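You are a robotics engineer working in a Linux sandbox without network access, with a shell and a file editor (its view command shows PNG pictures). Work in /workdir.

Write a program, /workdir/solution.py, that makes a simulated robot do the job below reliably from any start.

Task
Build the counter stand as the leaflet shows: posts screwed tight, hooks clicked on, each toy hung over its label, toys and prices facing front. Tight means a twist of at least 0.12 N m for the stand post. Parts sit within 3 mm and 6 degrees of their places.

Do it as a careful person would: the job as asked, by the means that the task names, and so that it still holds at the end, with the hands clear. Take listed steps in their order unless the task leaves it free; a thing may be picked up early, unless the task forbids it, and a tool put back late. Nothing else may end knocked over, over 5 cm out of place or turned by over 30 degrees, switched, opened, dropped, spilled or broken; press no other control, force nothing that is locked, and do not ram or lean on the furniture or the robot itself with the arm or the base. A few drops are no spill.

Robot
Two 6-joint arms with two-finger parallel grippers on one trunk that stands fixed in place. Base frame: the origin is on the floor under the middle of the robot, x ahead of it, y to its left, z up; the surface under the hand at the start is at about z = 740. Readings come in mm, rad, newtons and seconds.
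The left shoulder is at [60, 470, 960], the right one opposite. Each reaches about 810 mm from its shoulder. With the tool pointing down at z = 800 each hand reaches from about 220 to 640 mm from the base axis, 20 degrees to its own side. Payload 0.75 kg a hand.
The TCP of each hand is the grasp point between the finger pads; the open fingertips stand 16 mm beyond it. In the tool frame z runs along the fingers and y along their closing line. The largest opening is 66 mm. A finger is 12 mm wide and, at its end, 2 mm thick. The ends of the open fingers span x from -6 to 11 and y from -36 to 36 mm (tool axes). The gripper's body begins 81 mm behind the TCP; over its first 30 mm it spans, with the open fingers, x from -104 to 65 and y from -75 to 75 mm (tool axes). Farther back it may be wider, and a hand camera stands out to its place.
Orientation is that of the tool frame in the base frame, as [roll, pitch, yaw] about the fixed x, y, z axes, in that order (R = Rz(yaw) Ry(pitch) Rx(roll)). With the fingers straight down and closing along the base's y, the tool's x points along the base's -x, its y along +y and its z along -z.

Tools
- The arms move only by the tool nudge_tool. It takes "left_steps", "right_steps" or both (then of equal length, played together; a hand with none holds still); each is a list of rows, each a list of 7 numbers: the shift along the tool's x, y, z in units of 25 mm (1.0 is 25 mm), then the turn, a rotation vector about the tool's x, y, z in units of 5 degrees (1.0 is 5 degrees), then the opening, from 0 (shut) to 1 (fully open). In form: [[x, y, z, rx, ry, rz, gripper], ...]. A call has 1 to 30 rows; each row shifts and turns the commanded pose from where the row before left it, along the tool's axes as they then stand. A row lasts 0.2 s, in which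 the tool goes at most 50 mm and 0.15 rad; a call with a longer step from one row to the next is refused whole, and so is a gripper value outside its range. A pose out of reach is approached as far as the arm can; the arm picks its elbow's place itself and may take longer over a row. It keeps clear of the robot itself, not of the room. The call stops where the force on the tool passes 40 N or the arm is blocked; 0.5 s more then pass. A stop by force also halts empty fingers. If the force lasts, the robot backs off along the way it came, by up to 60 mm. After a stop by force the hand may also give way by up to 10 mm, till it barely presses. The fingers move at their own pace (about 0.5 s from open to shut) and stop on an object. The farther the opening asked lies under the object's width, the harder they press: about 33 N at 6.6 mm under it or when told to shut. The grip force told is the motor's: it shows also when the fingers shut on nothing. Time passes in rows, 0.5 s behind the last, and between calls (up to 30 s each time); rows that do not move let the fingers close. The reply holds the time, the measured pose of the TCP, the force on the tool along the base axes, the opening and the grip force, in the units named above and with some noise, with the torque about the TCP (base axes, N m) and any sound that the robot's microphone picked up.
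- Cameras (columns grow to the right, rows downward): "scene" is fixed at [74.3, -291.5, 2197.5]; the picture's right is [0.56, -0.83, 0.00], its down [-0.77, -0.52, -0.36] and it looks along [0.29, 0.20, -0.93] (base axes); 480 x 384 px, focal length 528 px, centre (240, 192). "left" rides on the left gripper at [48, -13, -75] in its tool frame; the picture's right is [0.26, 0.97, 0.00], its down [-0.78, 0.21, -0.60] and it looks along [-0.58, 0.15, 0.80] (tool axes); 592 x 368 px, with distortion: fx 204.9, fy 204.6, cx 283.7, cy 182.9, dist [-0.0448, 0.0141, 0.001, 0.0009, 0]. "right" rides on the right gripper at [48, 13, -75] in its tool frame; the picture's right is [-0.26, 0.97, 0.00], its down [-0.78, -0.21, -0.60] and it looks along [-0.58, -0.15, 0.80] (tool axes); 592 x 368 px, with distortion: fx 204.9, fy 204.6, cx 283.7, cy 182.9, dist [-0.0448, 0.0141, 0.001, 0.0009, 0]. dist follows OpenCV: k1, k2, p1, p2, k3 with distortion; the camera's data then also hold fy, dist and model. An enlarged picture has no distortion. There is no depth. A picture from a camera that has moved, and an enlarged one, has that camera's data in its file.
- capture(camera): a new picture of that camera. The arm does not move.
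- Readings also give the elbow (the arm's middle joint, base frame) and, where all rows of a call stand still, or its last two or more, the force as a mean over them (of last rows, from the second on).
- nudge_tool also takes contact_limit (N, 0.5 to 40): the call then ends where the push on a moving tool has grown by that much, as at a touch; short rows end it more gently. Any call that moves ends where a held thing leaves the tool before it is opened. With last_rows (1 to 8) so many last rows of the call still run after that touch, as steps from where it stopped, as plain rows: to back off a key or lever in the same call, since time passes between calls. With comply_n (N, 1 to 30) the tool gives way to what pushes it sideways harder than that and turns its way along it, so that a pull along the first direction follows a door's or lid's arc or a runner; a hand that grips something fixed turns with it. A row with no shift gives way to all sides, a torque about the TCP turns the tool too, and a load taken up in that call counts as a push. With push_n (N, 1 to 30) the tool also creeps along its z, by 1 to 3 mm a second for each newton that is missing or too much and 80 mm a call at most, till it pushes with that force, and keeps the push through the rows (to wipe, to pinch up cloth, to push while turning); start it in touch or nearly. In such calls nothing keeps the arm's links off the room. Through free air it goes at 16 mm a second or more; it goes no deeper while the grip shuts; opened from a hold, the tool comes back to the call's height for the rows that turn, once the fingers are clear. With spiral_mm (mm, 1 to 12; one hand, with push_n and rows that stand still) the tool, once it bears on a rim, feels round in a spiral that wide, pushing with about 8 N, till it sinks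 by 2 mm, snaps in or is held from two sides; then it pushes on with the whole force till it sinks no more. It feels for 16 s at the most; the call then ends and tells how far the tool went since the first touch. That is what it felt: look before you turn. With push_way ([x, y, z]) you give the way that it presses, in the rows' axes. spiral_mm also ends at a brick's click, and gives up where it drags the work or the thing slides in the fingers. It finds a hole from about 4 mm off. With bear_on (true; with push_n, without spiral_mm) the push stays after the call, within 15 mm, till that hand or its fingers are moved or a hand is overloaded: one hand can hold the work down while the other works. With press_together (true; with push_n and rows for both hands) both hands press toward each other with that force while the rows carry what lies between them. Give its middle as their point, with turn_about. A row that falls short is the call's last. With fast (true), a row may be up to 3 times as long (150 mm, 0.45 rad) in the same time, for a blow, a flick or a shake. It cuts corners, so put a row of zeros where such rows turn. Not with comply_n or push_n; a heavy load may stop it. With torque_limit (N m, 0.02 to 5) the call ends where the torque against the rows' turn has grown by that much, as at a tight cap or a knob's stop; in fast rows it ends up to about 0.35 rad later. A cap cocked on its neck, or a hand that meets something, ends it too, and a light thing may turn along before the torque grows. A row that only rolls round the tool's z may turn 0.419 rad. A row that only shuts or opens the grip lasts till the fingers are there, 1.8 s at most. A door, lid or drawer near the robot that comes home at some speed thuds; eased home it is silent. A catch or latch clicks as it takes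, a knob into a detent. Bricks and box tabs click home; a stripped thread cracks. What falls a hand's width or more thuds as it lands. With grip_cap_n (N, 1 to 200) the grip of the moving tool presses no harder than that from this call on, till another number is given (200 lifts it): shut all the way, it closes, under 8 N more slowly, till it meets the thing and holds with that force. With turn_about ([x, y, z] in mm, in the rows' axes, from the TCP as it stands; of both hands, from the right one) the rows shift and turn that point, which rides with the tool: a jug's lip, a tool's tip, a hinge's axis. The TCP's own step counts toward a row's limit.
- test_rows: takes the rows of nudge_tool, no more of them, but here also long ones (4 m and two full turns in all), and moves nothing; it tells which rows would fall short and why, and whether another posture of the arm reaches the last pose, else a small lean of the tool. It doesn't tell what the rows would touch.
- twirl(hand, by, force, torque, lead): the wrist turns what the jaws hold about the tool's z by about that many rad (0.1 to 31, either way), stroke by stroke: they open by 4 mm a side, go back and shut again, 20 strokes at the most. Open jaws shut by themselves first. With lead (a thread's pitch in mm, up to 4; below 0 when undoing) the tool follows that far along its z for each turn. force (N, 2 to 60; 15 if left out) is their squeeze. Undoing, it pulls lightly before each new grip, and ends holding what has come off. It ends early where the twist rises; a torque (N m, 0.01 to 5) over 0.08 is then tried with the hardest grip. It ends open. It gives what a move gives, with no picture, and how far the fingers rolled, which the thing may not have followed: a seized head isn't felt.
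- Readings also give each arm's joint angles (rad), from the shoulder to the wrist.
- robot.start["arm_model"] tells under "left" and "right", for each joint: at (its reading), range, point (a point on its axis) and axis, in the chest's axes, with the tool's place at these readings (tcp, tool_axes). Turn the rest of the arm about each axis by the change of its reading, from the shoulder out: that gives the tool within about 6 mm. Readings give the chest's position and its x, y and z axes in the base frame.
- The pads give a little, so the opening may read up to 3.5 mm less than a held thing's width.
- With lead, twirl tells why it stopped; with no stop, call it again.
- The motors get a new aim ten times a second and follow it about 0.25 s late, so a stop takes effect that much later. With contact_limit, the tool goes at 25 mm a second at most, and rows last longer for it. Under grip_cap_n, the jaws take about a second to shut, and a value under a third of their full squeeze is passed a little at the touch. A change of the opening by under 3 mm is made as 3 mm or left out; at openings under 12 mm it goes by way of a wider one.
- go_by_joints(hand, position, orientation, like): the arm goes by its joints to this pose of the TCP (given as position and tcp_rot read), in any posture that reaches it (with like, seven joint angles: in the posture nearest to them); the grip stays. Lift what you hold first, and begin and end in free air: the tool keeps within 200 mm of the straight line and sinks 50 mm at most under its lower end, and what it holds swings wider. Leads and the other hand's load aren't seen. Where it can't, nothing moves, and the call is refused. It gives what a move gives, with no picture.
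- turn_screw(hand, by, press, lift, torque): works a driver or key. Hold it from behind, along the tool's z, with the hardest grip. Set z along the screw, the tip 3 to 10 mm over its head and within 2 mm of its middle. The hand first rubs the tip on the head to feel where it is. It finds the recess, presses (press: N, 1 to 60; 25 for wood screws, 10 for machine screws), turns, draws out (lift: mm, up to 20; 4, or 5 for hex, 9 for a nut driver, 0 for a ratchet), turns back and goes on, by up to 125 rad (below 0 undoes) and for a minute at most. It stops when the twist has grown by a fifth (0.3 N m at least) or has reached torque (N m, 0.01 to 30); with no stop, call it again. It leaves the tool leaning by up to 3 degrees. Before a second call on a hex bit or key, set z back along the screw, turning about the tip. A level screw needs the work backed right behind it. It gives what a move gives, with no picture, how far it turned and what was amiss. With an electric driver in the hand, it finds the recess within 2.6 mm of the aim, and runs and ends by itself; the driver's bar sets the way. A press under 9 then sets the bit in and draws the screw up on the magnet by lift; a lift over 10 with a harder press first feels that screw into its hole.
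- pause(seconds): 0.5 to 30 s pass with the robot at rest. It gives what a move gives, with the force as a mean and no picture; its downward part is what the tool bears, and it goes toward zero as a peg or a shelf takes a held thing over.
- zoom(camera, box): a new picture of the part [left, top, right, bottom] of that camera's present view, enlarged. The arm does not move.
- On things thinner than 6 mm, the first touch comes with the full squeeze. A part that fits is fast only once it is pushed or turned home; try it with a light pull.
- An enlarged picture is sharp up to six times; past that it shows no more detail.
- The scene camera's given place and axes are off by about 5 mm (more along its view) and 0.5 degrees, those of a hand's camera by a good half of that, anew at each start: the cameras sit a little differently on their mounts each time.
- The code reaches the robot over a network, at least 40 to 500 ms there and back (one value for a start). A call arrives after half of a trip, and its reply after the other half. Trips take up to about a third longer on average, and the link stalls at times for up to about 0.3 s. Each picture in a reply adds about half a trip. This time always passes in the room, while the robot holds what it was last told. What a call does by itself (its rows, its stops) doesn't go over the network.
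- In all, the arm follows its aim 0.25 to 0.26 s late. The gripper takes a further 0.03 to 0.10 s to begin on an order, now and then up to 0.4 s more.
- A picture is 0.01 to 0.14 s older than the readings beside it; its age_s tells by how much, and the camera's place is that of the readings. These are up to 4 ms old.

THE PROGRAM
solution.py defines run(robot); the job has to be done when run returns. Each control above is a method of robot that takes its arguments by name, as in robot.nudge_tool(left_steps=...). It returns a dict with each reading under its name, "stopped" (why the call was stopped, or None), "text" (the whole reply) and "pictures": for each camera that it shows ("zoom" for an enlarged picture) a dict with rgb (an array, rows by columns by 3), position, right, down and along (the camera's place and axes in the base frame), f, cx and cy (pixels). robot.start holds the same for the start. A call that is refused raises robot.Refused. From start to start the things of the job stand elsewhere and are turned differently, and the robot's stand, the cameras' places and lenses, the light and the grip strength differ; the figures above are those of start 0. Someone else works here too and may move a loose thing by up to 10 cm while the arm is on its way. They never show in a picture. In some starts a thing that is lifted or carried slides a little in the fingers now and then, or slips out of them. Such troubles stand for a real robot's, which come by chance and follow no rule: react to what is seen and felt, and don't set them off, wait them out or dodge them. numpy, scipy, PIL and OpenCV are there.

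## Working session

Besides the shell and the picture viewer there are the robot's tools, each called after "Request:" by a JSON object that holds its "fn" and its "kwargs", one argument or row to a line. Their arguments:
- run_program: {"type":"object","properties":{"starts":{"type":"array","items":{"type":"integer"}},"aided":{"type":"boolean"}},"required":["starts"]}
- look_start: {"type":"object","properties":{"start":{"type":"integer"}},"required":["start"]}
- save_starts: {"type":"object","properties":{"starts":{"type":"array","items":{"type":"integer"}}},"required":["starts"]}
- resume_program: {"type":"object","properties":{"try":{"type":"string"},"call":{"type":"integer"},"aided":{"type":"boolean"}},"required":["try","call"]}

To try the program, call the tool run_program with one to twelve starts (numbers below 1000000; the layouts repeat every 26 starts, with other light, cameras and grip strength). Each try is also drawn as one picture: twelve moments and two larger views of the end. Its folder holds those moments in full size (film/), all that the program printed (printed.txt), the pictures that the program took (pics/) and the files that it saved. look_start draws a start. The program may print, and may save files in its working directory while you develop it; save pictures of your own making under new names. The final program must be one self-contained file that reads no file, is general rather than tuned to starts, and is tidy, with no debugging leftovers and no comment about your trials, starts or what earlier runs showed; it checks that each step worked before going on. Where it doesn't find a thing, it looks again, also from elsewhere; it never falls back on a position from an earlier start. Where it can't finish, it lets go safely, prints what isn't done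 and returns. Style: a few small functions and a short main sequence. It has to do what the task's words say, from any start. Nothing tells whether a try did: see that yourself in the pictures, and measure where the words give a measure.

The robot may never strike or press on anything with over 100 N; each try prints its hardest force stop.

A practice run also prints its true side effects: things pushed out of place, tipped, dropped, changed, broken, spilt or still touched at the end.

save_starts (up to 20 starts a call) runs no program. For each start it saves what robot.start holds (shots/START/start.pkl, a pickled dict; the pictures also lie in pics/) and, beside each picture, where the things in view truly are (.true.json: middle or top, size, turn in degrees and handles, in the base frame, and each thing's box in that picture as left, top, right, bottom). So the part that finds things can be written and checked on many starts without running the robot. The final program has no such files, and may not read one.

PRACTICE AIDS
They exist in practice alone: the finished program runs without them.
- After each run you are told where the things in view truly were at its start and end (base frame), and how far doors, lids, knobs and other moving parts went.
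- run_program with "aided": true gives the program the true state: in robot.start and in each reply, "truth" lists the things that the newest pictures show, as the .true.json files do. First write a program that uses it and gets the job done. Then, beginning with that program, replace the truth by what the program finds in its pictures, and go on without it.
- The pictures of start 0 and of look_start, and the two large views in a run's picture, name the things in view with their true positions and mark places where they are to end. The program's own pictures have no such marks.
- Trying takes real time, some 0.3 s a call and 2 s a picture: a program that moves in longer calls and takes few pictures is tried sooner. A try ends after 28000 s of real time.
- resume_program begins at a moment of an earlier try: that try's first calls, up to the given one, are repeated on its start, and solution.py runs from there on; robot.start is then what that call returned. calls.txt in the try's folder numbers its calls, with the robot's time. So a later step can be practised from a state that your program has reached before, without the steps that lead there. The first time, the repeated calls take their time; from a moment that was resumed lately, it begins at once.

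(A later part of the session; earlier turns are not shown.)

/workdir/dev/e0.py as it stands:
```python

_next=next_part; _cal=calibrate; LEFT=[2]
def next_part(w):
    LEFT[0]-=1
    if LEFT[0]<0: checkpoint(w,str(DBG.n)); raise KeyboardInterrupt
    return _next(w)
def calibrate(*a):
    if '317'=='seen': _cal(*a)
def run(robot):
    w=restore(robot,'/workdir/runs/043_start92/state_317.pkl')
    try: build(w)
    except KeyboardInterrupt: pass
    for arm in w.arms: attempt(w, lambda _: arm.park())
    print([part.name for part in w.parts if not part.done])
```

```bash
cd /workdir; cat src/70* src/85* src/90*
```

```text
# ------------------------------------------------------------------------------------------- how parts are handled

BACK = pose(-45 * Z)
MAKESHIFT = 7  # A grip that costs so much does not bear the part's weight; it serves to slide the part nearer.


def pinches(point, closing, ahead, tilts, width, cost=0.0, depth=8.0):
    """Grips (tool pose, width, cost) whose tips reach `depth` mm past a point, tilted about the closing line."""
    return [(facing(point, apply(pose(turn=tilt * DEG * closing), ahead), side * closing)
             @ pose((-3.5, 0, depth - 15.5)), width, cost) for tilt in tilts for side in both(1)]


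def opening_for(width):
    return np.minimum(width + 13, WIDEST)


class Kind:
    """A sort of part: its grips, its `way` into its seat, and the `spots` that meet the seat within `slack`.

    It may be pushed on with `force`, and has jammed if it then still lags by `jam` mm. In picking it up, the hand
    may be askew by one of the angles `skews`, since the part lines itself up as the fingers shut.
    """

    def __init__(self, shape, grips, way, spots, slack=4.5, force=9.0, jam=9.0, skews=(0,)):
        self.shape, self.balls, self.way, self.spots = shape, shape.balls(9), way, np.array(spots, float)
        self.turns, self.slack, self.force, self.jam, self.skews = shape.turns, slack, force, jam, np.array(skews) * DEG
        tools, widths, costs = (np.array(column) for column in zip(*grips))
        hands = moved(tools @ pose(-Z * [[[0]], [[15]], [[30]]]), hand_balls(opening_for(widths)))
        kept = clearance(hands, [(shape, np.eye(4))]).min(0) > 1.5
        self.grips, self.widths, self.costs = self.turns[:, None] @ tools[kept], widths[kept], costs[kept]

    def handover_costs(self, grip, width, beside=()):
        """For each grip of a second hand, how near it comes to the hand that has the given grip, or to other things."""
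        giver = [part for back in (0, 20, 45) for part in hand_shapes(grip @ pose(-back * Z), opening_for(width))]
        hands = moved(np.array([self.grips, self.grips @ pose(-25 * Z)]), hand_balls(opening_for(self.widths)))
        gaps = clearance(hands, [*giver, *hand_shapes(grip, width), *beside], 16).min(0)
        return np.where((gaps > 5) & (self.costs < MAKESHIFT), 6 - gaps / 8 + self.costs, np.inf)

    def handovers(self):
        return np.array([self.handover_costs(*grip).min(0) for grip in zip(self.grips[0], self.widths)])


class Part(Body):
    """A body that a `step` of the leaflet puts at the pose `seat` of its `host`, where it meets its `mates`."""
    done, tries, turned, approaches = False, 0, 0.0, ()

    def __init__(self, belief, step, name, kind, host, seat, mates=()):
        super().__init__(belief, name, kind.shape)
        self.kind, self.host, self.seat, self.home, self.other_mates = kind, host, seat, host.home @ seat, mates
        self.step, self.spread, self.propped = step, 4.0, 0.7 if kind.shape is PRICE else 9.0

    @property
    def mates(self):
        return self.other_mates or [self.host]

    def way(self, run_up=0):
        """The poses by which the part goes into its seat, after one that lies `run_up` mm before them."""
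        steps = self.kind.way
        if run_up:
            steps = np.array([pose(run_up * unit(steps[0, :3, 3] - steps[1, :3, 3])) @ steps[0], *steps])
        return self.host.pose @ steps @ self.seat

    def offset(self, goal):
        """How far the spots that meet the seat lie from where they would be in the given pose."""
        spots = self.kind.spots
        return norm(apply(goal @ self.kind.turns, spots) - apply(self.pose, spots), axis=2).max(1).min()

    def lag(self, step):
        """How far the part is from that stretch of its way which begins at a step."""
        return min(map(self.offset, line(*self.way()[[step, -1]], 2)))

    def take_as_seated(self):
        self.put(self.host, self.seat, scatter(1.5, 80 / self.shape.radius))

    def sits(self, slack):
        seat = self.host.pose @ self.seat
        tilt = norm(seat[:3, 2] - self.pose[:3, 2]) if self.shape is POST else self.shape.mismatch(seat, self.pose)
        note('SITS', self.name, misfit(self))  # DEV
        return self.offset(seat) < slack and tilt < 6 * DEG

    def read_print(self, picture, placed, screens):
        """Adds up how the part looks, for each flip that keeps its outline and each design, and takes the best flip."""
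        middle, read = self.shape.middle * Z, {CARD: read_card, PRICE: read_price}.get(self.shape)
        side = unit(inv(placed)[:3, 3] - middle)[1]
        if not read or abs(side) < 0.25 or self.done:
            return
        rgb, shows = face_in(picture, self.shape, placed, screens)
        if shows.mean() < 0.35:
            return
        scores = np.array([read(rgb[::up, ::up], shows[::up, ::up], front == (side < 0))
                           for up in (1, -1) for front in (True, False)])
        if scores.max() > 0.3:
            looks = self.looks + scores * shows.mean()
            flip = looks.max(1).argmax()
            note('  PRINT', self.name, flip, scores[flip], scores.max(1))  # DEV
            self.looks = looks[np.arange(4) ^ flip]
            self.relabel(pose(middle, np.pi * [0 * X, Z, Y, X][flip]) @ pose(-middle))


def post_grips():
    for z, width, cost in ((50, 20, 0), (120, 20, 1.5), (185, 12, 3)):
        for tilt in (-30, 0, 20, 35, 50, 60):
            yield from pinches(z * Z, Y, X, [tilt], width, cost, 8 + abs(tilt) / 15)
    yield from pinches(13 * Z, Y, X, (30, 36, 39, 42), 28, 4, 6)


def bar_grips():
    for x in (-42, -18, -9, 0, 9, 18, 42):
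        yield from pinches((x, -11.75, 12), Y, -Z, (-45, -38, -20, 0, 20, 38, 45), 3.5, (x / 16) ** 2, 7)
        for side in both(1):
            yield from pinches((x, -11.75, 11), Z, side * Y, (-35, 0, 35), 22, 1 + (x / 22) ** 2)
    for x, aside in itertools.product(STUDS, (-0.2, 0, 0.2)):
        yield from pinches((x, 0, 37), unit((1, aside, 0)), -Z, range(-80, 81, 20), 20, MAKESHIFT, 9)


def header_grips():
    for x in range(-100, 101, 25):
        yield from pinches((x, 0, 48), Y, -Z, (0, 20, 32, 42), 4, abs(x) / 30, 13)


def hook_grips():
    for roll in np.linspace(-112.5, 112.5, 11):
        closing, ahead = apply(pose(turn=roll * DEG * Y), [X, -Z])
        for y in (-30, -56):
            yield from pinches((0, y, 11.8), closing, ahead, (-40, -20, 0, 20, 40), 3, abs(roll) / 100 - y / 60, 6)
    for side in both(1):
        yield from pinches((side * 7, 0, -6), Y, -side * X, range(-60, 61, 20), 10.6, 2, 4)
    yield from pinches((0, -81.3, 22), Y, -Z, (-90, -45, 0, 45, 90), 2.7, 2, 5)
    yield from pinches((0, 0, -6), X, -Z, range(-180, 1, 30), 24, 1, 6)


def card_grips():
    for side in both(1):
        for x, z, tilts, cost in ((26, 47, range(-45, 136, 15), 0), (26, 32, range(45, 136, 15), 0),
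                                  (30, -49, range(90, 211, 15), 1), (31, -5, (60, 90, 120), 2)):
            yield from pinches((side * x, 0, z), side * Y, -Z, tilts, 1.6, cost, 7 - 2 * cost)
    yield from pinches((0, 0, -50), Y, Z, (-30, 0, 30), 1.6, 2, 4)
    yield from pinches((0, -12, -13), X, Y, (-40, 0, 40), 46, 4, 7)


def price_grips():
    for x in (-15, 0, 15):
        yield from pinches((x, 0, 17), Y, -Z, range(-100, 101, 10), 11, abs(x) / 15, 7)
    yield from pinches((0, 0, 17), X, -Z, [*range(-60, 61, 10), *range(90, 271, 30)], 52, 1.5, 3)


def drop_way(*heights):
    return pose(np.outer(heights, Z))


POSTS = Kind(POST, post_grips(), drop_way(17, 2), [(0, 0, 0)], slack=8, jam=7.5)
BARS = Kind(BAR, bar_grips(), drop_way(82, 52, 25, 0), [(x, 0, 0) for x in STUDS], skews=(0, -15, 15, -25, 25, -35, 35))
HEADERS = Kind(HEADER, header_grips(), drop_way(31, 5, 0), [(x, 0, 0) for x in STUDS])
HOOKS = Kind(HOOK, hook_grips(), drop_way(26, 0), [(0, 0, -15)], skews=(0, -15, 15, -30, 30))
PRICES = Kind(PRICE, price_grips(), drop_way(20, -1), [(0, 0, 0)], force=6, jam=11.5, skews=(0, -15, 15, -30, 30))
CARDS = Kind(CARD, card_grips(), pose([(0, -46, 8), (0, -38, 8), (0, -24, 3), (0, 0, 2)]), [(0, 0, 43)],
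             force=1.5, skews=(0, -20, 20, -35, 35, -45, 45))
# ------------------------------------------------------------------------------------------- screwing and clicking

THREAD = 3 * 2 * np.pi
BIT = 6 * DEG
SHAFT, FOOT = 20, 28
OPENINGS, NARROWEST = {SHAFT: 33, FOOT: 37}, {SHAFT: 18.2, FOOT: 24.6}


def longest_swing(arm, post, width):
    """Tool poses, given from the base, of the longest clockwise swing round a post where it is so wide."""
    orbit = post.seat @ pose(turn=-np.arange(120)[:, None, None] * BIT * Z) @ POSTS.grips[0, POSTS.widths == width]
    tools, obstacles = post.host.pose @ orbit, arm.world.obstacles(post)
    fine = arm.effort([tools[:-1], tools[1:], tools[1:] @ BACK], obstacles, OPENINGS[width], 1.5) < np.inf
    runs = np.array(list(itertools.accumulate(fine, lambda run, good: (run + 1) * good, initial=0 * fine[0])))
    end, grip = np.unravel_index(runs.argmax(), runs.shape)
    return orbit[end + 1 - runs.max():end + 1, grip][:36]


def reach_round(world, post, width):
    """Brings the hand that can swing the farthest round a post. Returns its arm and the swing."""
    arm, swing = max(((arm, longest_swing(arm, post, width)) for arm in world.arms), key=lambda pair: len(pair[1]))
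    note('SWING', width, len(swing), arm.side, swing[:1, 2, 3].round(), round(turn_of(post.pose)[2] / DEG))  # DEV
    if len(swing) < 3:
        raise NoWay("no hand has room to turn the post")
    arm.other.park()
    reach_for(arm, world.base, swing[0], OPENINGS[width])
    return arm, swing


def stroke(arm, post, swing, width):
    """Grips a post, turns it through a swing and goes back. Returns the width, twist and squeeze at the far end."""
    base = post.host
    arm.settle(base.pose @ swing[0], within=1.8)
    arm.grip(0)
    arm.follow(np.vstack([arm.goal, arm.solve(base.pose @ swing[1:])]), 25, free=False)
    felt = arm.width, arm.moment[2], arm.squeeze
    note('FELT', round(post.turned / DEG), *felt)  # DEV
    arm.grip(OPENINGS[width])
    base.loosen(4 * NUDGE, post.pose)
    arm.world.glimpse(base)
    arm.follow(np.vstack([arm.joints, arm.solve(base.pose @ swing[-2::-1])]), free=False)
    return felt


def tighten(arm, post, swing, width):
    """Makes short strokes till the fingers are felt to slip on the post. Returns how hard they squeezed."""
    middle, felt = max(len(swing) // 2 - 2, 0), np.zeros((0, 3))
    arm.follow(np.vstack([arm.joints, arm.solve(post.host.pose @ swing[:middle + 1])]), free=False)
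    for _ in range(20):
        felt = np.vstack([felt, stroke(arm, post, swing[middle:middle + 4], width)])
        felt = felt[felt[:, 0] > NARROWEST[width]]
        if len(felt) >= 7 and felt[-5:, 1].mean() > 0.07:
            break
    arm.glide(arm.tool.pose @ BACK, free=False)
    if len(felt) < 7:
        raise Mishap("the fingers lose the post")
    return felt[:, 2].mean()


def screw_tight(world, post):
    """Screws a post down by its shaft. Weak fingers slip there too soon, so they finish at its wider foot."""
    arm, swing = reach_round(world, post, SHAFT)
    for _ in range(int((THREAD - post.turned) / BIT / (len(swing) - 1)) + 4):
        if post.turned < THREAD and stroke(arm, post, swing, SHAFT)[0] > 0.6 * SHAFT:
            post.turned += (len(swing) - 1) * BIT
    if tighten(arm, post, swing, SHAFT) < 24:
        try:
            arm, swing = reach_round(world, post, FOOT)
            tighten(arm, post, swing, FOOT)
        except NoWay:
            print("No hand gets at the foot of a post, so it may not be quite tight.")
    if post.turned < THREAD or not looks_seated(world, post, 2.6):
        post.turned = min(post.turned, THREAD / 3)
        raise Mishap("the post is not down on the base")


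def click_on(world, hook):
    """Pushes a hook's clip straight down with the shut fingertips, till it is heard to snap."""
    leans = pose(turn=box(*2 * [np.arange(-45, 46, 15) * DEG], [0]))[:, None]
    ways = np.vstack(pose(3 * Z) @ leans @ facing(0 * Z, -Z, compass(4)) @ pose((-3.5, 0, -15.5)))
    tools = hook.pose @ ways
    costs = np.array([arm.effort(drop_way(40, 7)[:, None] @ tools, world.obstacles(), 0)
                      for arm in world.arms]) + 8 * tools[:, 2, 2]
    if costs.min() == np.inf:
        raise NoWay("no hand gets at the hook's clip")
    side, way = np.unravel_index(costs.argmin(), costs.shape)
    arm, way = world.arms[side], ways[way]
    arm.other.park()
    arm.grip(0)
    arm.travel(arm.solve(pose(40 * Z) @ hook.pose @ way))
    for force in (17, 22, 27):
        arm.settle(pose(10 * Z) @ hook.pose @ way, within=2)
        world.look(arm.camera, hook.pose[:3, 3], 70, hook.host, hook)
        arm.settle(pose(6 * Z) @ hook.pose @ way)
        arm.glide(pose(-2 * Z) @ hook.pose @ way, 5, free=False)
        arm.press(-force * Z, hook.pose[:3, 3], 0.7)
        note('PUSH', force, arm.force, 'snap' in world.heard)  # DEV
        arm.glide(pose(40 * Z) @ hook.pose @ way, free=False)
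        if "snap" in world.heard:
            return
    raise Mishap("the hook does not click on")


# --------------------------------------------------------------------------------------------------------- the job

PATIENCE = 7


def lay_out(world):
    """Lists the things on the table, each part with its seat."""
    part = functools.partial(Part, world.belief)
    base = world.base = Body(world.belief, "base", BASE)
    posts = [part(2, "post", POSTS, base, pose((x, 42, 12))) for x in STUDS]
    bar = part(3, "bar", BARS, base, pose((0, 42, 154)), posts)
    hooks = [part(4, "hook", HOOKS, bar, pose((x, -11.75, 22), 1.5 * DEG * X)) for x in SLOTS]
    hanging = pose((0, -38, -13), 6 * DEG * X) @ pose(-47 * Z)
    cards = [part(step, "toy card", CARDS, hook, hanging) for step, hook in zip((5, 5, 6, 6), hooks)]
    prices = [part(7, "price holder", PRICES, hook, pose((0, -81.35, 13.2))) for hook in hooks]
    header = part(8, "header", HEADERS, base, pose((0, 42, 208)), [*posts, bar])
    leaflet, *racks = Body(world.belief, "leaflet", LEAFLET), *(Body(world.belief, "rack", rack) for rack in RACKS)
    world.parts = [*posts, bar, *hooks, *cards, *prices, header]
    world.bodies = [base, leaflet, header, bar, *racks, *posts, *cards, *prices, *hooks]


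def explore(world):
    world.wanted.update(world.bodies)
    for arm in world.arms:
        with contextlib.suppress(NoWay):
            arm.glide(pose(max(1100 - arm.tool.pose[2, 3], 20) * Z) @ arm.tool.pose, free=False)
    locate(world, world.base)
    calibrate(world, 430, [(-0.3, 0.4, 1), (-0.7, 0.1, 1), (-0.3, 0.8, 1)])
    find(world, [body for body in world.bodies if not body.known])


def next_part(world):
    """The part whose turn it is. Each card is first given to the hook over its label."""
    hooks, cards = ([part for part in world.parts if part.kind is kind] for kind in (HOOKS, CARDS))
    looks = [card.looks[0] * np.ones(len(hooks)) for card in cards]
    for card, slot in zip(cards, linear_sum_assignment(looks, maximize=True)[1]):
        card.host, card.step = hooks[slot], 5 + slot // 2
    return min((part for part in world.parts if not part.done), default=None, key=lambda part: (
        part.step, not world.holder(part), part.tries // 2, world.bodies.index(part.host)))


def install(world, part):
    """Gets a part from wherever it is into its seat, and fastens it."""
    if not world.base.known:
        locate(world, world.base)
    if any(arm.held not in (None, part) for arm in world.arms):
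        withdraw(world)
    if part.parent is not (host := part.host):
        arm = carry_to_seat(fetch(world, part, costs_to_go(world, part)), part)
        if next_part(world) is not part or part.host is not host:
            raise Mishap("the card belongs on another hook")
        world.heard = ""
        set_in(arm, part)
    if not part.turned:
        check_seated(world, part)
    if part.kind is POSTS:
        screw_tight(world, part)
    if part.kind is HOOKS:
        click_on(world, part)
    part.put(part.host, part.seat, scatter((1, 0.3, 0.3), (1.5, 1, 1)) if part.kind is HOOKS else scatter(0.2, 0.15))
    part.done = True


def assemble(world, last_step):
    """Whether all parts up to a step of the leaflet could be put on."""
    while (part := next_part(world)) and part.step <= last_step:
        if part.tries == PATIENCE:
            return False
        checkpoint(world, str(DBG.n)); note('INSTALL', part.name, world.parts.index(part), part.tries)  # DEV
        if attempt(world, install, part):
            continue
        part.tries += 1
        neighbours = sorted(set(world.loose_parts) - {part}, key=lambda other: norm(other.middle - part.middle))
        if part.tries == 4:
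            attempt(world, withdraw)
        elif part in world.loose_parts and part.tries in (3, 5) and neighbours and norm(neighbours[0].middle - part.middle) < 130:
            clear_away(world, neighbours[0])
    return True


def build(world):
    if bad_for_posts(world.base.pose) > 45:
        place_base(world)
    attempt(world, calibrate, 240, [(-1, 0.2, 1), (-0.6, 1, 0.6), (-1, -0.3, 0.5), (0, 0, 1), (-1, 0.5, 0.4)])
    make_room(world, [world.base.pose])
    if assemble(world, 7) and bad_for_header(world.base.pose) > 60:
        place_base(world)
    assemble(world, 8)
    for part in [part for part in world.parts if part.done and part.kind in (CARDS, PRICES)]:
        attempt(world, check_seated, part)
    assemble(world, 8)


def run(robot):
    world = World(robot)
    lay_out(world)
    if any(attempt(world, explore) for _ in range(3)):
        checkpoint(world, 'seen'); report(world)  # DEV
        build(world)
    any(attempt(world, withdraw) for _ in range(3))
    missing = [part.name for part in world.parts if not part.done]
    print("Not done: " + ", ".join(missing) if missing else "The stand is built.")
```

```bash
cd /workdir; cat src/87*; cat build.py; cat rs.py; cat dev/q.py
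```

```text
# ----------------------------------------------------------------------------------- making room, moving the base

def pull_of(stud, shift):
    """How the base, which rubs on the table, moves when it is pulled a little way by a stud."""
    turn = np.cross(stud, shift) / (stud @ stud + 170 ** 2)
    return screw(np.r_[shift - np.cross(turn, stud), turn])


HANDLES = box(STUDS, [42], [0])
PULLS = np.array([pull_of(stud, 25 * way) for way in compass(16) for stud in HANDLES])
RIM = Shape([box(both(192), both(68), (0, 4))]).balls(14) + [0, 0, 4, 0]
WRISTS_AT_HEADER = box(both(174), [42], [411])


def reach_to(bases, points):
    """How far points of the base are from the nearer shoulder."""
    return norm(apply(bases, points)[..., None, :] - SHOULDERS, axis=-1).min(-1)


def bad_for_posts(bases):
    """How far, in mm, poses of the base are from facing the robot with both studs in easy reach."""
    turn = np.arctan2(bases[..., 1, 1], bases[..., 0, 1])
    x, y = bases[..., 0, 3], bases[..., 1, 3]
    excess = [170 * abs(turn) - 35, 460 - x, abs(y) - 190, reach_to(bases, HANDLES).max(-1) - 700]
    return norm(np.maximum(excess, 0), axis=0)


def bad_for_header(bases):
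    return 3 * np.maximum(reach_to(bases, WRISTS_AT_HEADER).min(-1) - 565, 0)


def awkwardness(bases):
    return np.hypot(bad_for_posts(bases), bad_for_header(bases))


def set_aside(world, part, reserved=()):
    note('ASIDE', part.name, part.middle)  # DEV
    arm = fetch(world, part)
    try:
        put_down(arm, reserved)
    except NoWay:
        put_down(hand_over(arm, part), reserved)
    locate(world, part)


def withdraw(world):
    """Empties the hands and takes them away from the table."""
    for arm in world.arms:
        if arm.held:
            put_down(arm)
        arm.park()


def clear_away(world, part, reserved=()):
    if not any(attempt(world, set_aside, part, reserved) for _ in range(2)):
        attempt(world, withdraw)


def is_at_risk(world, part, base):
    """Whether the stand on that base would bar a part off, or the taking of its neighbour push it off the table."""
    around = world.obstacles(world.base, *(other for other in world.parts if other.step <= part.step and other is not part))
    now, later = (pick_costs(world, part, around + stand)[0] for stand in ([], world.stand_to_be(base, part)))
    choice_now, choice_later = ((costs < now.min() + 4).sum() for costs in (now, later))
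    teeters = world.cards_touching(part) and clearance(np.r_[part.middle, 0][None], world.brinks) < 0
    return teeters or choice_later < min(5, choice_now / 3)


def make_room(world, bases):
    """Sets aside the parts that the base would meet in these poses, and those that are at risk where they are."""
    swept, stand = [(BASE, base) for base in bases[1:]], world.stand_to_be(bases[-1])[1:]
    for part in sorted(world.loose_parts, key=lambda part: (is_buried(world, part), -part.middle[2])):
        balls = moved(part.pose, part.kind.balls)
        if clearance(balls, swept) < 3 or clearance(balls, stand) < 15 or is_at_risk(world, part, bases[-1]):
            clear_away(world, part, swept + stand)


def pull_costs(before, after, plans, barred):
    """The cost of each plan's last pull: more after a change of stud, and far more out of reach or at a barred place."""
    reach = reach_to(np.array([before, after]), HANDLES).max(0)
    for place in barred:
        reach[norm(apply(before, HANDLES) - place, axis=2) < 40] = np.inf
    reach = reach[np.arange(len(plans)), plans[:, -1] % 2]
    return 5 * (np.diff(plans[:, -2:]).sum(1) % 2) + np.interp(reach, (690, 750, 751), (1, 5, 999))


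def plan_tow(world, barred):
    """A row of PULLS that takes the base to a handier place, past the racks and through few loose parts."""
    fixtures, cheapest = world.obstacles(world.base, *world.parts)[1:], np.full(128 ** 3, np.inf)
    bases, costs, plans, met = world.base.pose[None], np.zeros(1), np.zeros((1, 0), "i1"), np.zeros(1, int)
    best, tight = (awkwardness(bases)[0] - 15, []), min(clearance(moved(bases[0], RIM), fixtures) - 1, 0)
    while True:
        old, pull = np.divmod(np.arange(len(bases) * len(PULLS)), len(PULLS))
        before, bases, plans = bases[old], bases[old] @ PULLS[pull], np.c_[plans[old], pull.astype("i1")]
        costs = costs[old] + pull_costs(before, bases, plans, barred)
        cells = np.c_[bases[:, :2, 3] / 11, np.arctan2(bases[:, 0, 0], bases[:, 1, 0]) / 0.06].round().astype(int)
        cells, order = cells % 128 @ 128 ** np.arange(3), np.argsort(costs)
        kept = order[np.unique(cells[order], return_index=True)[1]]
        kept = kept[costs[kept] < np.minimum(cheapest[cells[kept]] - 10, best[0])]
        kept = kept[np.argsort(costs[kept] + awkwardness(bases[kept]) / 5)[:1000]]
        if not len(kept):
            return best[1]
        cheapest[cells[kept]], bases, plans, met = costs[kept], bases[kept], plans[kept], met[old[kept]]
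        gaps = clearance(rims := moved(bases, RIM), fixtures)
        costs = costs[kept] + 10 * np.exp(-gaps.clip(0) / 5) + 999 * (gaps < tight)
        for k, part in enumerate(world.loose_parts):
            newly_met = (clearance(rims, [(part.shape, part.pose)], 6.0) < 5) & (~met >> k)
            costs, met = costs + (5 + part.shape.radius / 40) * newly_met, met | newly_met << k
        totals = costs + awkwardness(bases) + 10 * np.exp(-gaps.clip(0) / 15)
        best = min(best, (totals.min(), plans[totals.argmin()].tolist()))


def towed(base, pulls):
    return np.array(list(itertools.accumulate(PULLS[pulls], np.matmul, initial=base.pose)))


def drag(arm, tools, ways):
    """Takes the held end of the base along, pulling harder where the other end has to slide and while it lags."""
    joints, push = arm.solve(pose(5 * Z) @ tools), 0
    torques = levers(arm.poses(joints), tools[:, :3, 3])[0] @ (4 * (Z + ways))[..., None]
    arm.follow(np.vstack([arm.goal, joints + torques[..., 0] / STIFFNESS]), 10, free=False)
    for _ in range(2):
        if norm((tools[-1] - arm.tool.pose)[:2, 3]) > 12:
            push += 0.8 * (joints[-1] - arm.joints)
            arm.follow([arm.goal, arm.goal], free=False, push=push)
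    arm.glide(pose((tools[0, 2, 3] - arm.tool.pose[2, 3]) * Z) @ arm.tool.pose, 5, free=False)


def tow(world, pulls):
    """Takes the base by a stud, or by the post on it, and makes the first few of some pulls."""
    base, post = world.base, world.parts[pulls[0] % 2]
    bases = towed(base, list(itertools.takewhile(lambda pull: pull % 2 == pulls[0] % 2, pulls[:7])))
    height, width, tilts = (50, 20, (20, 35, 50)) if post.done else (8, 8, (30, 36, 40, 45, 60, 75, 90))
    grips = np.array([grip for grip, _, _ in pinches(height * Z, Y, X, tilts, width, depth=width / 2 + 1)])
    # The hand turns a little more clockwise than the base, so that it cannot undo a post.
    handles = bases @ post.seat @ pose(turn=-2 * DEG * np.arange(len(bases))[:, None] * Z)
    tools, opening = handles[:, None] @ np.vstack(POST.turns[:, None] @ grips), opening_for(width + 4)
    costs = np.array([[arm.effort([tools[0] @ BACK, tools[0]], world.obstacles(base, post), opening, 4),
                       *(arm.effort([a, b, b @ BACK], world.obstacles(*world.stand), opening, 4)
                         for a, b in itertools.pairwise(tools))] for arm in world.arms])
    costs = np.maximum.accumulate(costs, 1)[:, 1:] - np.arange(len(bases) - 1)[:, None] + 2 * tools[0, :, 2, 2]
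    note('TOW', pulls[:7], len(pulls), costs.min().round(1), base.pose[:2, 3], round(turn_of(base.pose)[2] / DEG))  # DEV
    if costs.min() == np.inf:
        raise NoWay("no hand gets at the base")
    side, last, grip = np.unravel_index(costs.argmin(), costs.shape)
    arm, tools = world.arms[side], inv(base.pose) @ tools[:last + 2, grip]
    slides = np.diff(bases[:last + 2, :3, 3], axis=0, prepend=bases[:1, :3, 3]) @ bases[last // 2, :3, 0]
    arm.other.park()
    reach_for(arm, base, tools[0], opening)
    arm.grip(0)
    start = arm.tool.pose[:3, 3]
    if arm.width > width - 3.5:
        drag(arm, base.pose @ tools, np.outer(np.tanh(slides / 8), bases[last // 2, :3, 0]))
        base.relabel(inv(bases[0]) @ bases[last + 1])
        base.relabel(pull_of(HANDLES[pulls[0] % 2], (inv(base.pose) @ arm.tool.pose - tools[0])[:3, 3] * [1, 1, 0]))
        base.loosen(scatter((2, 2, 0), (0, 0, 3)), base.pose @ post.seat)
    shift = norm(arm.tool.pose[:3, 3] - start)
    let_go(arm, width)
    note('TOWED', last + 1, round(shift), bases[last + 1, :2, 3], round(turn_of(bases[last + 1])[2] / DEG), base.pose[:2, 3], round(turn_of(base.pose)[2] / DEG))  # DEV
    locate(world, base)
    if shift < 8:
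        raise Mishap("the base does not come along")


def place_base(world):
    """Tows the base to a handier place, as far as there is room."""
    barred = []
    for _ in range(20):
        if not world.base.known or not (pulls := plan_tow(world, barred)):
            return
        make_room(world, towed(world.base, pulls))
        if not any(attempt(world, tow, pulls) for _ in range(2) if world.base.known):
            barred.append(apply(world.base.pose, HANDLES[pulls[0] % 2]))
import glob,sys
parts=[open(f).read().rstrip('\n') for f in sorted(glob.glob('/workdir/src/*.py'))]
code='\n\n\n'.join(parts)+'\n'
open('/workdir/dev/sol.py','w').write(code)
extra=''.join('\n\n'+open('/workdir/dev/'+f+'.py').read() for f in sys.argv[1:])
open('/workdir/solution.py','w').write(code+extra)
# usage: rs.py RUN_startS TAG [stop_after_n_installs] -> builds a solution.py that resumes from that checkpoint
import sys,os,glob
d=glob.glob('/workdir/runs/'+sys.argv[1])[0]; tag=sys.argv[2]; n=int(sys.argv[3]) if len(sys.argv)>3 else 999
open('/workdir/dev/e0.py','w').write(f'''
_next=next_part; _cal=calibrate; LEFT=[{n}]
def next_part(w):
    LEFT[0]-=1
    if LEFT[0]<0: checkpoint(w,str(DBG.n)); raise KeyboardInterrupt
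    return _next(w)
def calibrate(*a):
    if {tag!r}=='seen': _cal(*a)
def run(robot):
    w=restore(robot,'{d}/state_{tag}.pkl')
    try: build(w)
    except KeyboardInterrupt: pass
    for arm in w.arms: attempt(w, lambda _: arm.park())
    print([part.name for part in w.parts if not part.done])
''')
os.system('python /workdir/build.py dbg x e0')
# quick start for aided tests: calibrate, then take the bodies from a saved survey
import re, glob
START=int(re.search(r'start(\d+)', os.getcwd())[1]) if 'start' in os.getcwd() else 0
LAYOUT, VARIANT = START % 26, START // 26 % 10
def quick(robot):
    old=undump(sorted(glob.glob('/workdir/tmp/seen/%d.pkl'%LAYOUT)+glob.glob('/workdir/tmp/seen/%d[a-z].pkl'%LAYOUT))[-1], robot)[0]
    w=World(robot); DBG.world=w; lay_out(w); w.wanted.update(w.bodies)
    for arm in w.arms:
        with contextlib.suppress(NoWay): arm.glide(pose(max(1100 - arm.tool.pose[2, 3], 20) * Z) @ arm.tool.pose, free=False)
    locate(w, w.base)
    calibrate(w, 430, [(-0.3, 0.4, 1), (-0.7, 0.1, 1), (-0.3, 0.8, 1)])
    w.wanted=set()
    for b,o in zip(w.bodies[1:],old.bodies[1:]):
        b.known,b.looks=o.known,o.looks
        b.put(None, w.base.pose@inv(old.base.pose)@o.pose, scatter(2,0.7))
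    calibrate(w, 240, [(-1, 0.2, 1), (-0.6, 1, 0.6), (-1, 0.5, 0.4)])
    return w
def truth(w, tag, pat='card'):
    w.call('capture', camera='scene'); out=[]
    for t in DBG.truth if isinstance(DBG.truth,list) else DBG.truth['scene']:
        if re.search(pat,t['name']): out.append('%s %s %s'%(t['name'][:2], np.round(t.get('centre', t.get('middle',0))).astype(int).tolist(), [t.get(k) for k in ('yaw','tilt')]))
    note('TRUTH', tag, *out)
```

```bash
cd /workdir; tail -45 solution.py; ls runs | tail -8; cat ed.py; cat dev/x.py | head -60
```

```text
import numpy as np, cv2
from scipy.spatial.transform import Rotation as R
from numpy.linalg import norm
class S: r=None; aim={}
def cards(robot):
    t=robot.capture(camera='scene')['truth']; t=t if isinstance(t,list) else t['scene']
    c={x['name'].split()[0]:np.array(x.get('centre',x.get('middle'))) for x in t if 'card' in x['name']}
    return c.get('blue',np.zeros(3)),c.get('green',np.zeros(3))
def show(robot,tag):
    r=S.r; b,g=cards(robot); d=np.subtract(r['left_position'],r['right_position'])
    print(tag,'tcp %.1f cards %.1f'%(norm(d),norm(b-g)),'F',np.round(r['left_wrist_force']),np.round(r['right_wrist_force']),'w',r['left_width'],r['right_width'],(r['stopped'] or '')[:70],flush=True)
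def sync():
    for s in ('left','right'): S.aim[s]=R.from_euler('xyz',S.r[s+'_tcp_rot'])
def go(robot,**moves):
    a={}
    for s,rows in moves.items():
        out=[]
        for shift,turn in rows:
            out.append([*(S.aim[s].inv().apply(shift)/25),*(S.aim[s].inv().apply(turn)/5),0.]); S.aim[s]=R.from_rotvec(turn,degrees=True)*S.aim[s]
        a[s+'_steps']=out
    S.r=robot.nudge_tool(**a)
    if S.r['stopped']: sync()
def way():
    d=np.subtract(S.r['left_position'],S.r['right_position']); return d/norm(d)
O=np.zeros(3)
def run(robot):
    S.r=robot.start; sync(); show(robot,'start')
    dist=lambda: norm(np.subtract(S.r['left_position'],S.r['right_position']))
    told=dist()
    for k in range(22):
        s=(dist()+32-told)/2; told+=2*s
        u=way(); go(robot,left=[(s/4*u,O)]*4,right=[(-s/4*u,O)]*4)
        if S.r['stopped']: show(robot,k); break
        S.r=robot.pause(seconds=8); show(robot,k)
        if norm(S.r['left_wrist_force'])<6: break
046_start118
046_start121
046_start123
046_start126
046_start129
046_start133
047_start129
048_start129
def sub(f, *pairs):
    import glob
    f = glob.glob('/workdir/src/%s*' % f)[0] if not f.startswith('/') else f
    s = open(f).read()
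    for a, b in zip(pairs[::2], pairs[1::2]):
        assert s.count(a) == 1, (s.count(a), a)
        s = s.replace(a, b)
    open(f, 'w').write(s)
def shot(w, cam, c, r, name):
    p = w.snap(cam, np.array(c, float), r); cv2.imwrite('%s.png' % name, p.rgb[..., ::-1]); return p
def keep_plan(w, view):
    cv2.imwrite('plan%d.jpg' % DBG.n, view.rgb[..., ::-1]); l = view.light; view.light = None; dump((view, w), 'plan%d.pkl' % DBG.n); view.light = l
def misfit(self):
    error = inv(self.host.pose @ self.seat @ self.kind.turns) @ self.pose
    error = error[norm(turn_of(error), axis=1).argmin()]
    return ((apply(self.pose, self.kind.spots) - apply(self.pose @ inv(error), self.kind.spots)) @ self.host.pose[:3, :3]).round(1).tolist(), (turn_of(error) / DEG).round(1).tolist()
def report(w):
    import re; sys.path.insert(0, '/workdir'); from truthlib import things
    T = things(int(re.search(r'start(\d+)', os.getcwd())[1]) % 26); off = w.base.middle - [t for t in T if 'base' in t['name']][0]['centre']
    for t in T:
        b = min(w.bodies, key=lambda b: norm(t['centre'] + off - b.middle) + 1e3 * (not b.known)); R = b.pose; e = b.middle - off - t['centre']
        dy = (np.arctan2(R[1, 0], R[0, 0]) / DEG - t['yaw'] + 180) % 360 - 180; dt = np.arccos(R[2, 2].clip(-1, 1)) / DEG - t['tilt']
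        bad = norm(e) > 8 or abs(dt) > 6 or (abs(dy) > 8 and len(b.shape.turns) == 1) or ('card' in t['name'] and 'ybgp'[b.looks[0].argmax()] != t['name'][0])
        note('BADBODY' if bad else 'BODY', t['name'], t['centre'], b.name, e.round(), 'tilt', t['tilt'], round(dt), 'dyaw', round(dy))
    note('MISSING', [b.name for b in w.bodies if not b.known])
```

```bash
cd /workdir; ./lg 046_start118 'INSTALL|MISHAP|STEP|SITS|PICK|SEAT|GRIP' 170 1380 1700 | head -70
```

```text
1396 STEP 1 ([[1.2, -0.4, 7.9]], [0.3, -0.4, 0.8]) [-3.8 2.7 4.8]
1399 STEP 1 ([[0.3, 1.5, 1.5]], [-0.5, -0.3, 0.6]) [0.1 1.2 0.4]
1403 SITS price holder ([[0.7, -0.3, 0.7]], [0.6, -0.6, -0.3])
1403 INSTALL price holder 12 0
1403 PICK price holder 1 0 0 72 3.1 222 [4.26 0 25.14] [-0.77 0 -0.64]
1414 GRIP price holder 11 10.3 28.2
1415 SEAT 1.5
1437 STEP 1 ([[-0.6, 0.6, 2.1]], [0.5, -0.6, 0.1]) [2.8 2.2 1.7]
1441 SITS price holder ([[-0.7, 0.2, 0.7]], [-0.4, 0.1, -0.0])
1441 INSTALL price holder 13 0
1441 PICK price holder 1 0 0 71 1.9 269 [8.14 0 21.26] [-0.64 0 -0.77]
1455 GRIP price holder 11 10.3 27.8
1456 SEAT 0.5
1476 STEP 1 ([[-1.5, 0.8, 10.0]], [-0.1, -0.0, -0.1]) [-2 -2.4 3]
1479 STEP 1 ([[-0.6, 0.5, 1.5]], [-0.2, -0.7, -0.3]) [0 0 2.1]
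1483 SITS price holder ([[-0.3, 0.2, 0.8]], [-1.0, 1.2, -0.3])
1483 INSTALL price holder 14 0
1483 PICK price holder 1 0 0 69 1.5 298 [7.28 0 22.61] [-0.5 0 -0.87]
1494 GRIP price holder 11 10.3 28.4
1495 SEAT 0.4
1516 STEP 1 ([[-0.8, 0.2, 1.5]], [-0.2, 0.3, 0.1]) [-0.5 -0.4 0.2]
1520 SITS price holder ([[-0.1, 0.2, 0.7]], [0.0, 1.3, 0.3])
1520 INSTALL header 15 0
1520 PICK header 0 0 0 42 6.1 156 [54.27 0 47.52] [-0.67 0 -0.74]
1534 GRIP header 4 3.1 28.2
1535 SEAT 1.3
1562 STEP 1 ([[1.4, 0.3, 7.6], [1.4, -0.6, 6.0]], [-0.5, 0.3, -0.2]) [1.1 -0.8 -0.4]
1565 STEP 2 ([[1.4, 0.9, -0.6], [1.4, -0.1, 0.3]], [0.2, -0.1, -0.2]) [0 0.4 -1.7]
1569 SITS header ([[0.0, 0.1, 0.8], [0.0, -0.2, 0.5]], [0.0, 0.0, -0.0])
1570 SITS toy card ([[-0.7, 1.3, 2.3]], [0.2, -1.2, -2.5])
1572 SITS toy card ([[0.1, -0.2, 1.0]], [0.1, 1.7, -0.2])
1574 SITS toy card ([[-3.4, 2.9, 1.2]], [0.4, -3.6, 1.8])
1578 SITS toy card ([[-3.1, 2.8, 0.6]], [0.4, -3.4, -0.1])
1582 SITS toy card ([[9.2, -2.3, -2.1]], [3.1, 2.9, -0.7])
1586 MISHAP the toy card does not sit in its seat [65.8, 66.0]
1593 SITS price holder ([[0.1, 0.4, 0.6]], [-0.1, -0.5, -0.3])
1594 SITS price holder ([[-0.7, 0.2, 1.4]], [-0.0, 0.6, 0.2])
1598 SITS price holder ([[0.8, -1.2, 1.8]], [-0.2, 0.9, 0.1])
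1600 SITS price holder ([[0.8, -1.3, 1.6]], [0.1, 1.1, 0.4])
1600 INSTALL toy card 10 0
1600 PICK toy card 1 0 0 93 1.6 61 [35.11 0 33.22] [-0.87 0 -0.5]
1607 MISHAP the toy card is not where it was [65.8, 14.6]
1613 INSTALL toy card 10 1
```

```bash
cd /workdir; ./lg 046_start118 'INSTALL|MISHAP|STEP|SITS|PICK|SEAT|GRIP|PULL|HANDOVER|CLING' 170 1000 1360 | head -80; cat tmp/cs.py
```

```text
1010 STEP 1 ([[0.3, -38.1, 9.3]], [0.2, -0.2, 0.0]) [-0.5 0.5 -0.7]
1013 STEP 2 ([[0.8, -23.8, 2.5]], [0.2, 0.1, 0.0]) [-0.1 0.2 -0.4]
1016 STEP 3 ([[0.1, 0.5, 2.3]], [-0.1, 0.1, 0.3]) [-1.2 -0.4 -0.1]
1020 SITS toy card ([[-0.4, 0.5, 0.4]], [1.2, -1.3, 0.5])
1020 INSTALL toy card 9 0
1020 PICK toy card 0 6 0 8 5.9 117 [-24.82 0 56.12] [0.26 0 -0.97]
1031 GRIP toy card 1.6 13.2 27.8
1031 PULL 18 -33.88059601642922
1033 SEAT 0.7
1039 SEAT inf
1039 HANDOVER toy card 9.1 [20 19 20 20 20 20 20 20 20 20 20 20.] [34.5 0 28.5] [-1 0 -0.]
1053 GRIP toy card 1.6 0.0 26.5
1055 SEAT inf
1055 HANDOVER toy card 5.1 [16 16 17 24 24 23 24 23 24 24 24 24.] [-24.82 0 56.12] [0.26 0 -0.97]
1070 GRIP toy card 1.6 0.5 27.6
1072 SEAT 0.8
1094 STEP 1 ([[-0.1, -37.2, 9.3]], [0.0, 0.1, -0.2]) [1.1 1.1 -0.2]
1097 STEP 2 ([[-1.5, -22.8, 4.4]], [-0.1, 0.1, -0.1]) [0.7 -0.6 -1.2]
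1100 STEP 3 ([[-0.7, 1.0, 3.9]], [0.1, -0.1, -0.3]) [-0.9 -0.2 -0.5]
1104 SITS toy card ([[-1.7, 0.5, 0.2]], [1.6, -2.1, 0.1])
1104 INSTALL toy card 8 0
1104 PICK toy card 0 3 0 9 5.1 18 [-31.58 0 54.3] [0.26 0 -0.97]
1111 MISHAP the toy card is not where it was [24.5, 65.8]
1116 INSTALL toy card 8 1
1137 PICK toy card 0 6 0 121 10.8 7 [21.72 0 -56.34] [0.5 0 0.87]
1146 GRIP toy card 1.6 8.2 28.1
1147 SEAT inf
1147 HANDOVER toy card 6.4 [18 18 18 22 21 22 21 21 22 22 21 22.] [27.22 0 56.11] [-0.5 0 -0.87]
1163 GRIP toy card 1.6 0.5 27.1
1165 SEAT 1.7
1186 STEP 1 ([[0.3, -39.1, 10.1]], [-0.2, -0.0, 0.3]) [-2.6 -1.3 -1.5]
1189 STEP 2 ([[-1.7, -22.8, 5.2]], [0.3, 0.3, 0.0]) [2.2 2.1 0.3]
1192 STEP 3 ([[-3.0, -3.4, 6.6]], [-0.3, -0.1, 0.0]) [-1 -0.7 -2.7]
1195 STEP 3 ([[1.8, 3.0, 6.7]], [0.2, 0.0, -0.8]) [2.5 1.7 -2]
1198 STEP 3 ([[3.8, 4.9, 4.8]], [0.0, 0.0, -1.1]) [-0.8 -0.7 -0.5]
1202 SITS toy card ([[3.4, 5.1, -0.1]], [0.0, 5.8, -1.5])
1206 SITS toy card ([[4.8, 4.8, 0.5]], [-0.1, 6.1, -1.4])
1208 SITS toy card ([[3.9, 4.4, 0.6]], [0.1, 6.4, -1.4])
1210 SITS toy card ([[4.4, 6.2, -0.7]], [0.3, 6.1, -1.4])
1210 MISHAP the toy card does not sit in its seat [65.8, 66.0]
1215 INSTALL toy card 10 0
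1215 PICK toy card 0 0 0 32 5.3 205 [-34.5 0 35.5] [1 0 -0.]
1223 GRIP toy card 1.6 0.5 28.0
1224 SEAT inf
1224 HANDOVER toy card 4.4 [16 16 15 16 16 16 16 16 16 16 16 16.] [31.58 0 54.3] [-0.26 0 -0.97]
1237 GRIP toy card 1.6 0.5 27.6
1239 SEAT 0.4
1258 STEP 1 ([[-0.3, -37.6, 9.3]], [-0.3, -0.6, 0.3]) [-3.3 -1.3 -2.4]
1261 STEP 2 ([[-0.5, -22.2, 5.0]], [0.1, 0.5, 0.2]) [-2.2 -2 -1.5]
1264 STEP 3 ([[-2.2, 1.0, 4.6]], [0.2, 0.2, -0.2]) [-1 0 -0.8]
1268 SITS toy card ([[-1.6, 1.0, -0.1]], [0.1, 0.2, -0.6])
1268 INSTALL toy card 8 2
1268 PICK toy card 1 0 0 74 3.7 8 [27.22 0 56.11] [-0.5 0 -0.87]
1281 GRIP toy card 1.6 0.5 27.6
1281 PULL 0 inf
1285 SEAT 1.1
1291 MISHAP the base is not where it was [65.8, 0.5]
1298 INSTALL toy card 8 3
1298 SEAT 1.3
1302 SEAT inf
1302 HANDOVER toy card 7.3 [18 21 21 21 20 21 21 21 21 21 21 21.] [-31.58 0 54.3] [0.26 0 -0.97]
1317 GRIP toy card 1.6 0.5 27.9
1319 SEAT 2.2
1340 STEP 1 ([[0.7, -38.0, 8.2]], [0.0, 0.0, -0.7]) [-0.5 1.5 -1.4]
1343 STEP 2 ([[0.1, -24.6, 2.8]], [-0.1, 0.5, -0.3]) [-2.3 3.3 -1.3]
1346 STEP 3 ([[0.5, 0.2, 0.7]], [0.0, 0.1, -0.3]) [-0.5 0.2 -0.7]
1350 SITS toy card ([[-0.2, -0.4, 0.2]], [0.1, 1.0, -0.1])
1350 INSTALL price holder 11 0
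1350 PICK price holder 1 0 0 62 8.2 250 [-3.5 0 25.5] [0 0 -1.]
import re,glob,ast,numpy as np
F=[];P=[]
for f in sorted(glob.glob('/workdir/runs/04[236]_*/log.txt')):
    card=False; last=None
    for l in open(f):
        if 'INSTALL' in l: card='toy' in l; last=None
        if card and (m:=re.search(r'STEP (\d) (\(.*\))',l)):
            e=ast.literal_eval(m[2])[0][0]; s=int(m[1])
            if last and last[0]==s: P.append((s,last[1],e))
            last=s,e
        if card and last and (m:=re.search(r'SITS toy card (\(.*\))',l)):
            e,a=ast.literal_eval(m[1]); F.append(e[0]+a); last=None
F=np.array(F); print(len(F),F.mean(0).round(1),F.std(0).round(1),np.percentile(np.linalg.norm(F[:,:3],axis=1),[50,75,90,97]).round(1))
print(len(P)); print(*[' '.join(map(str,p)).replace(',','') for p in P[:24]],sep='\n')
```

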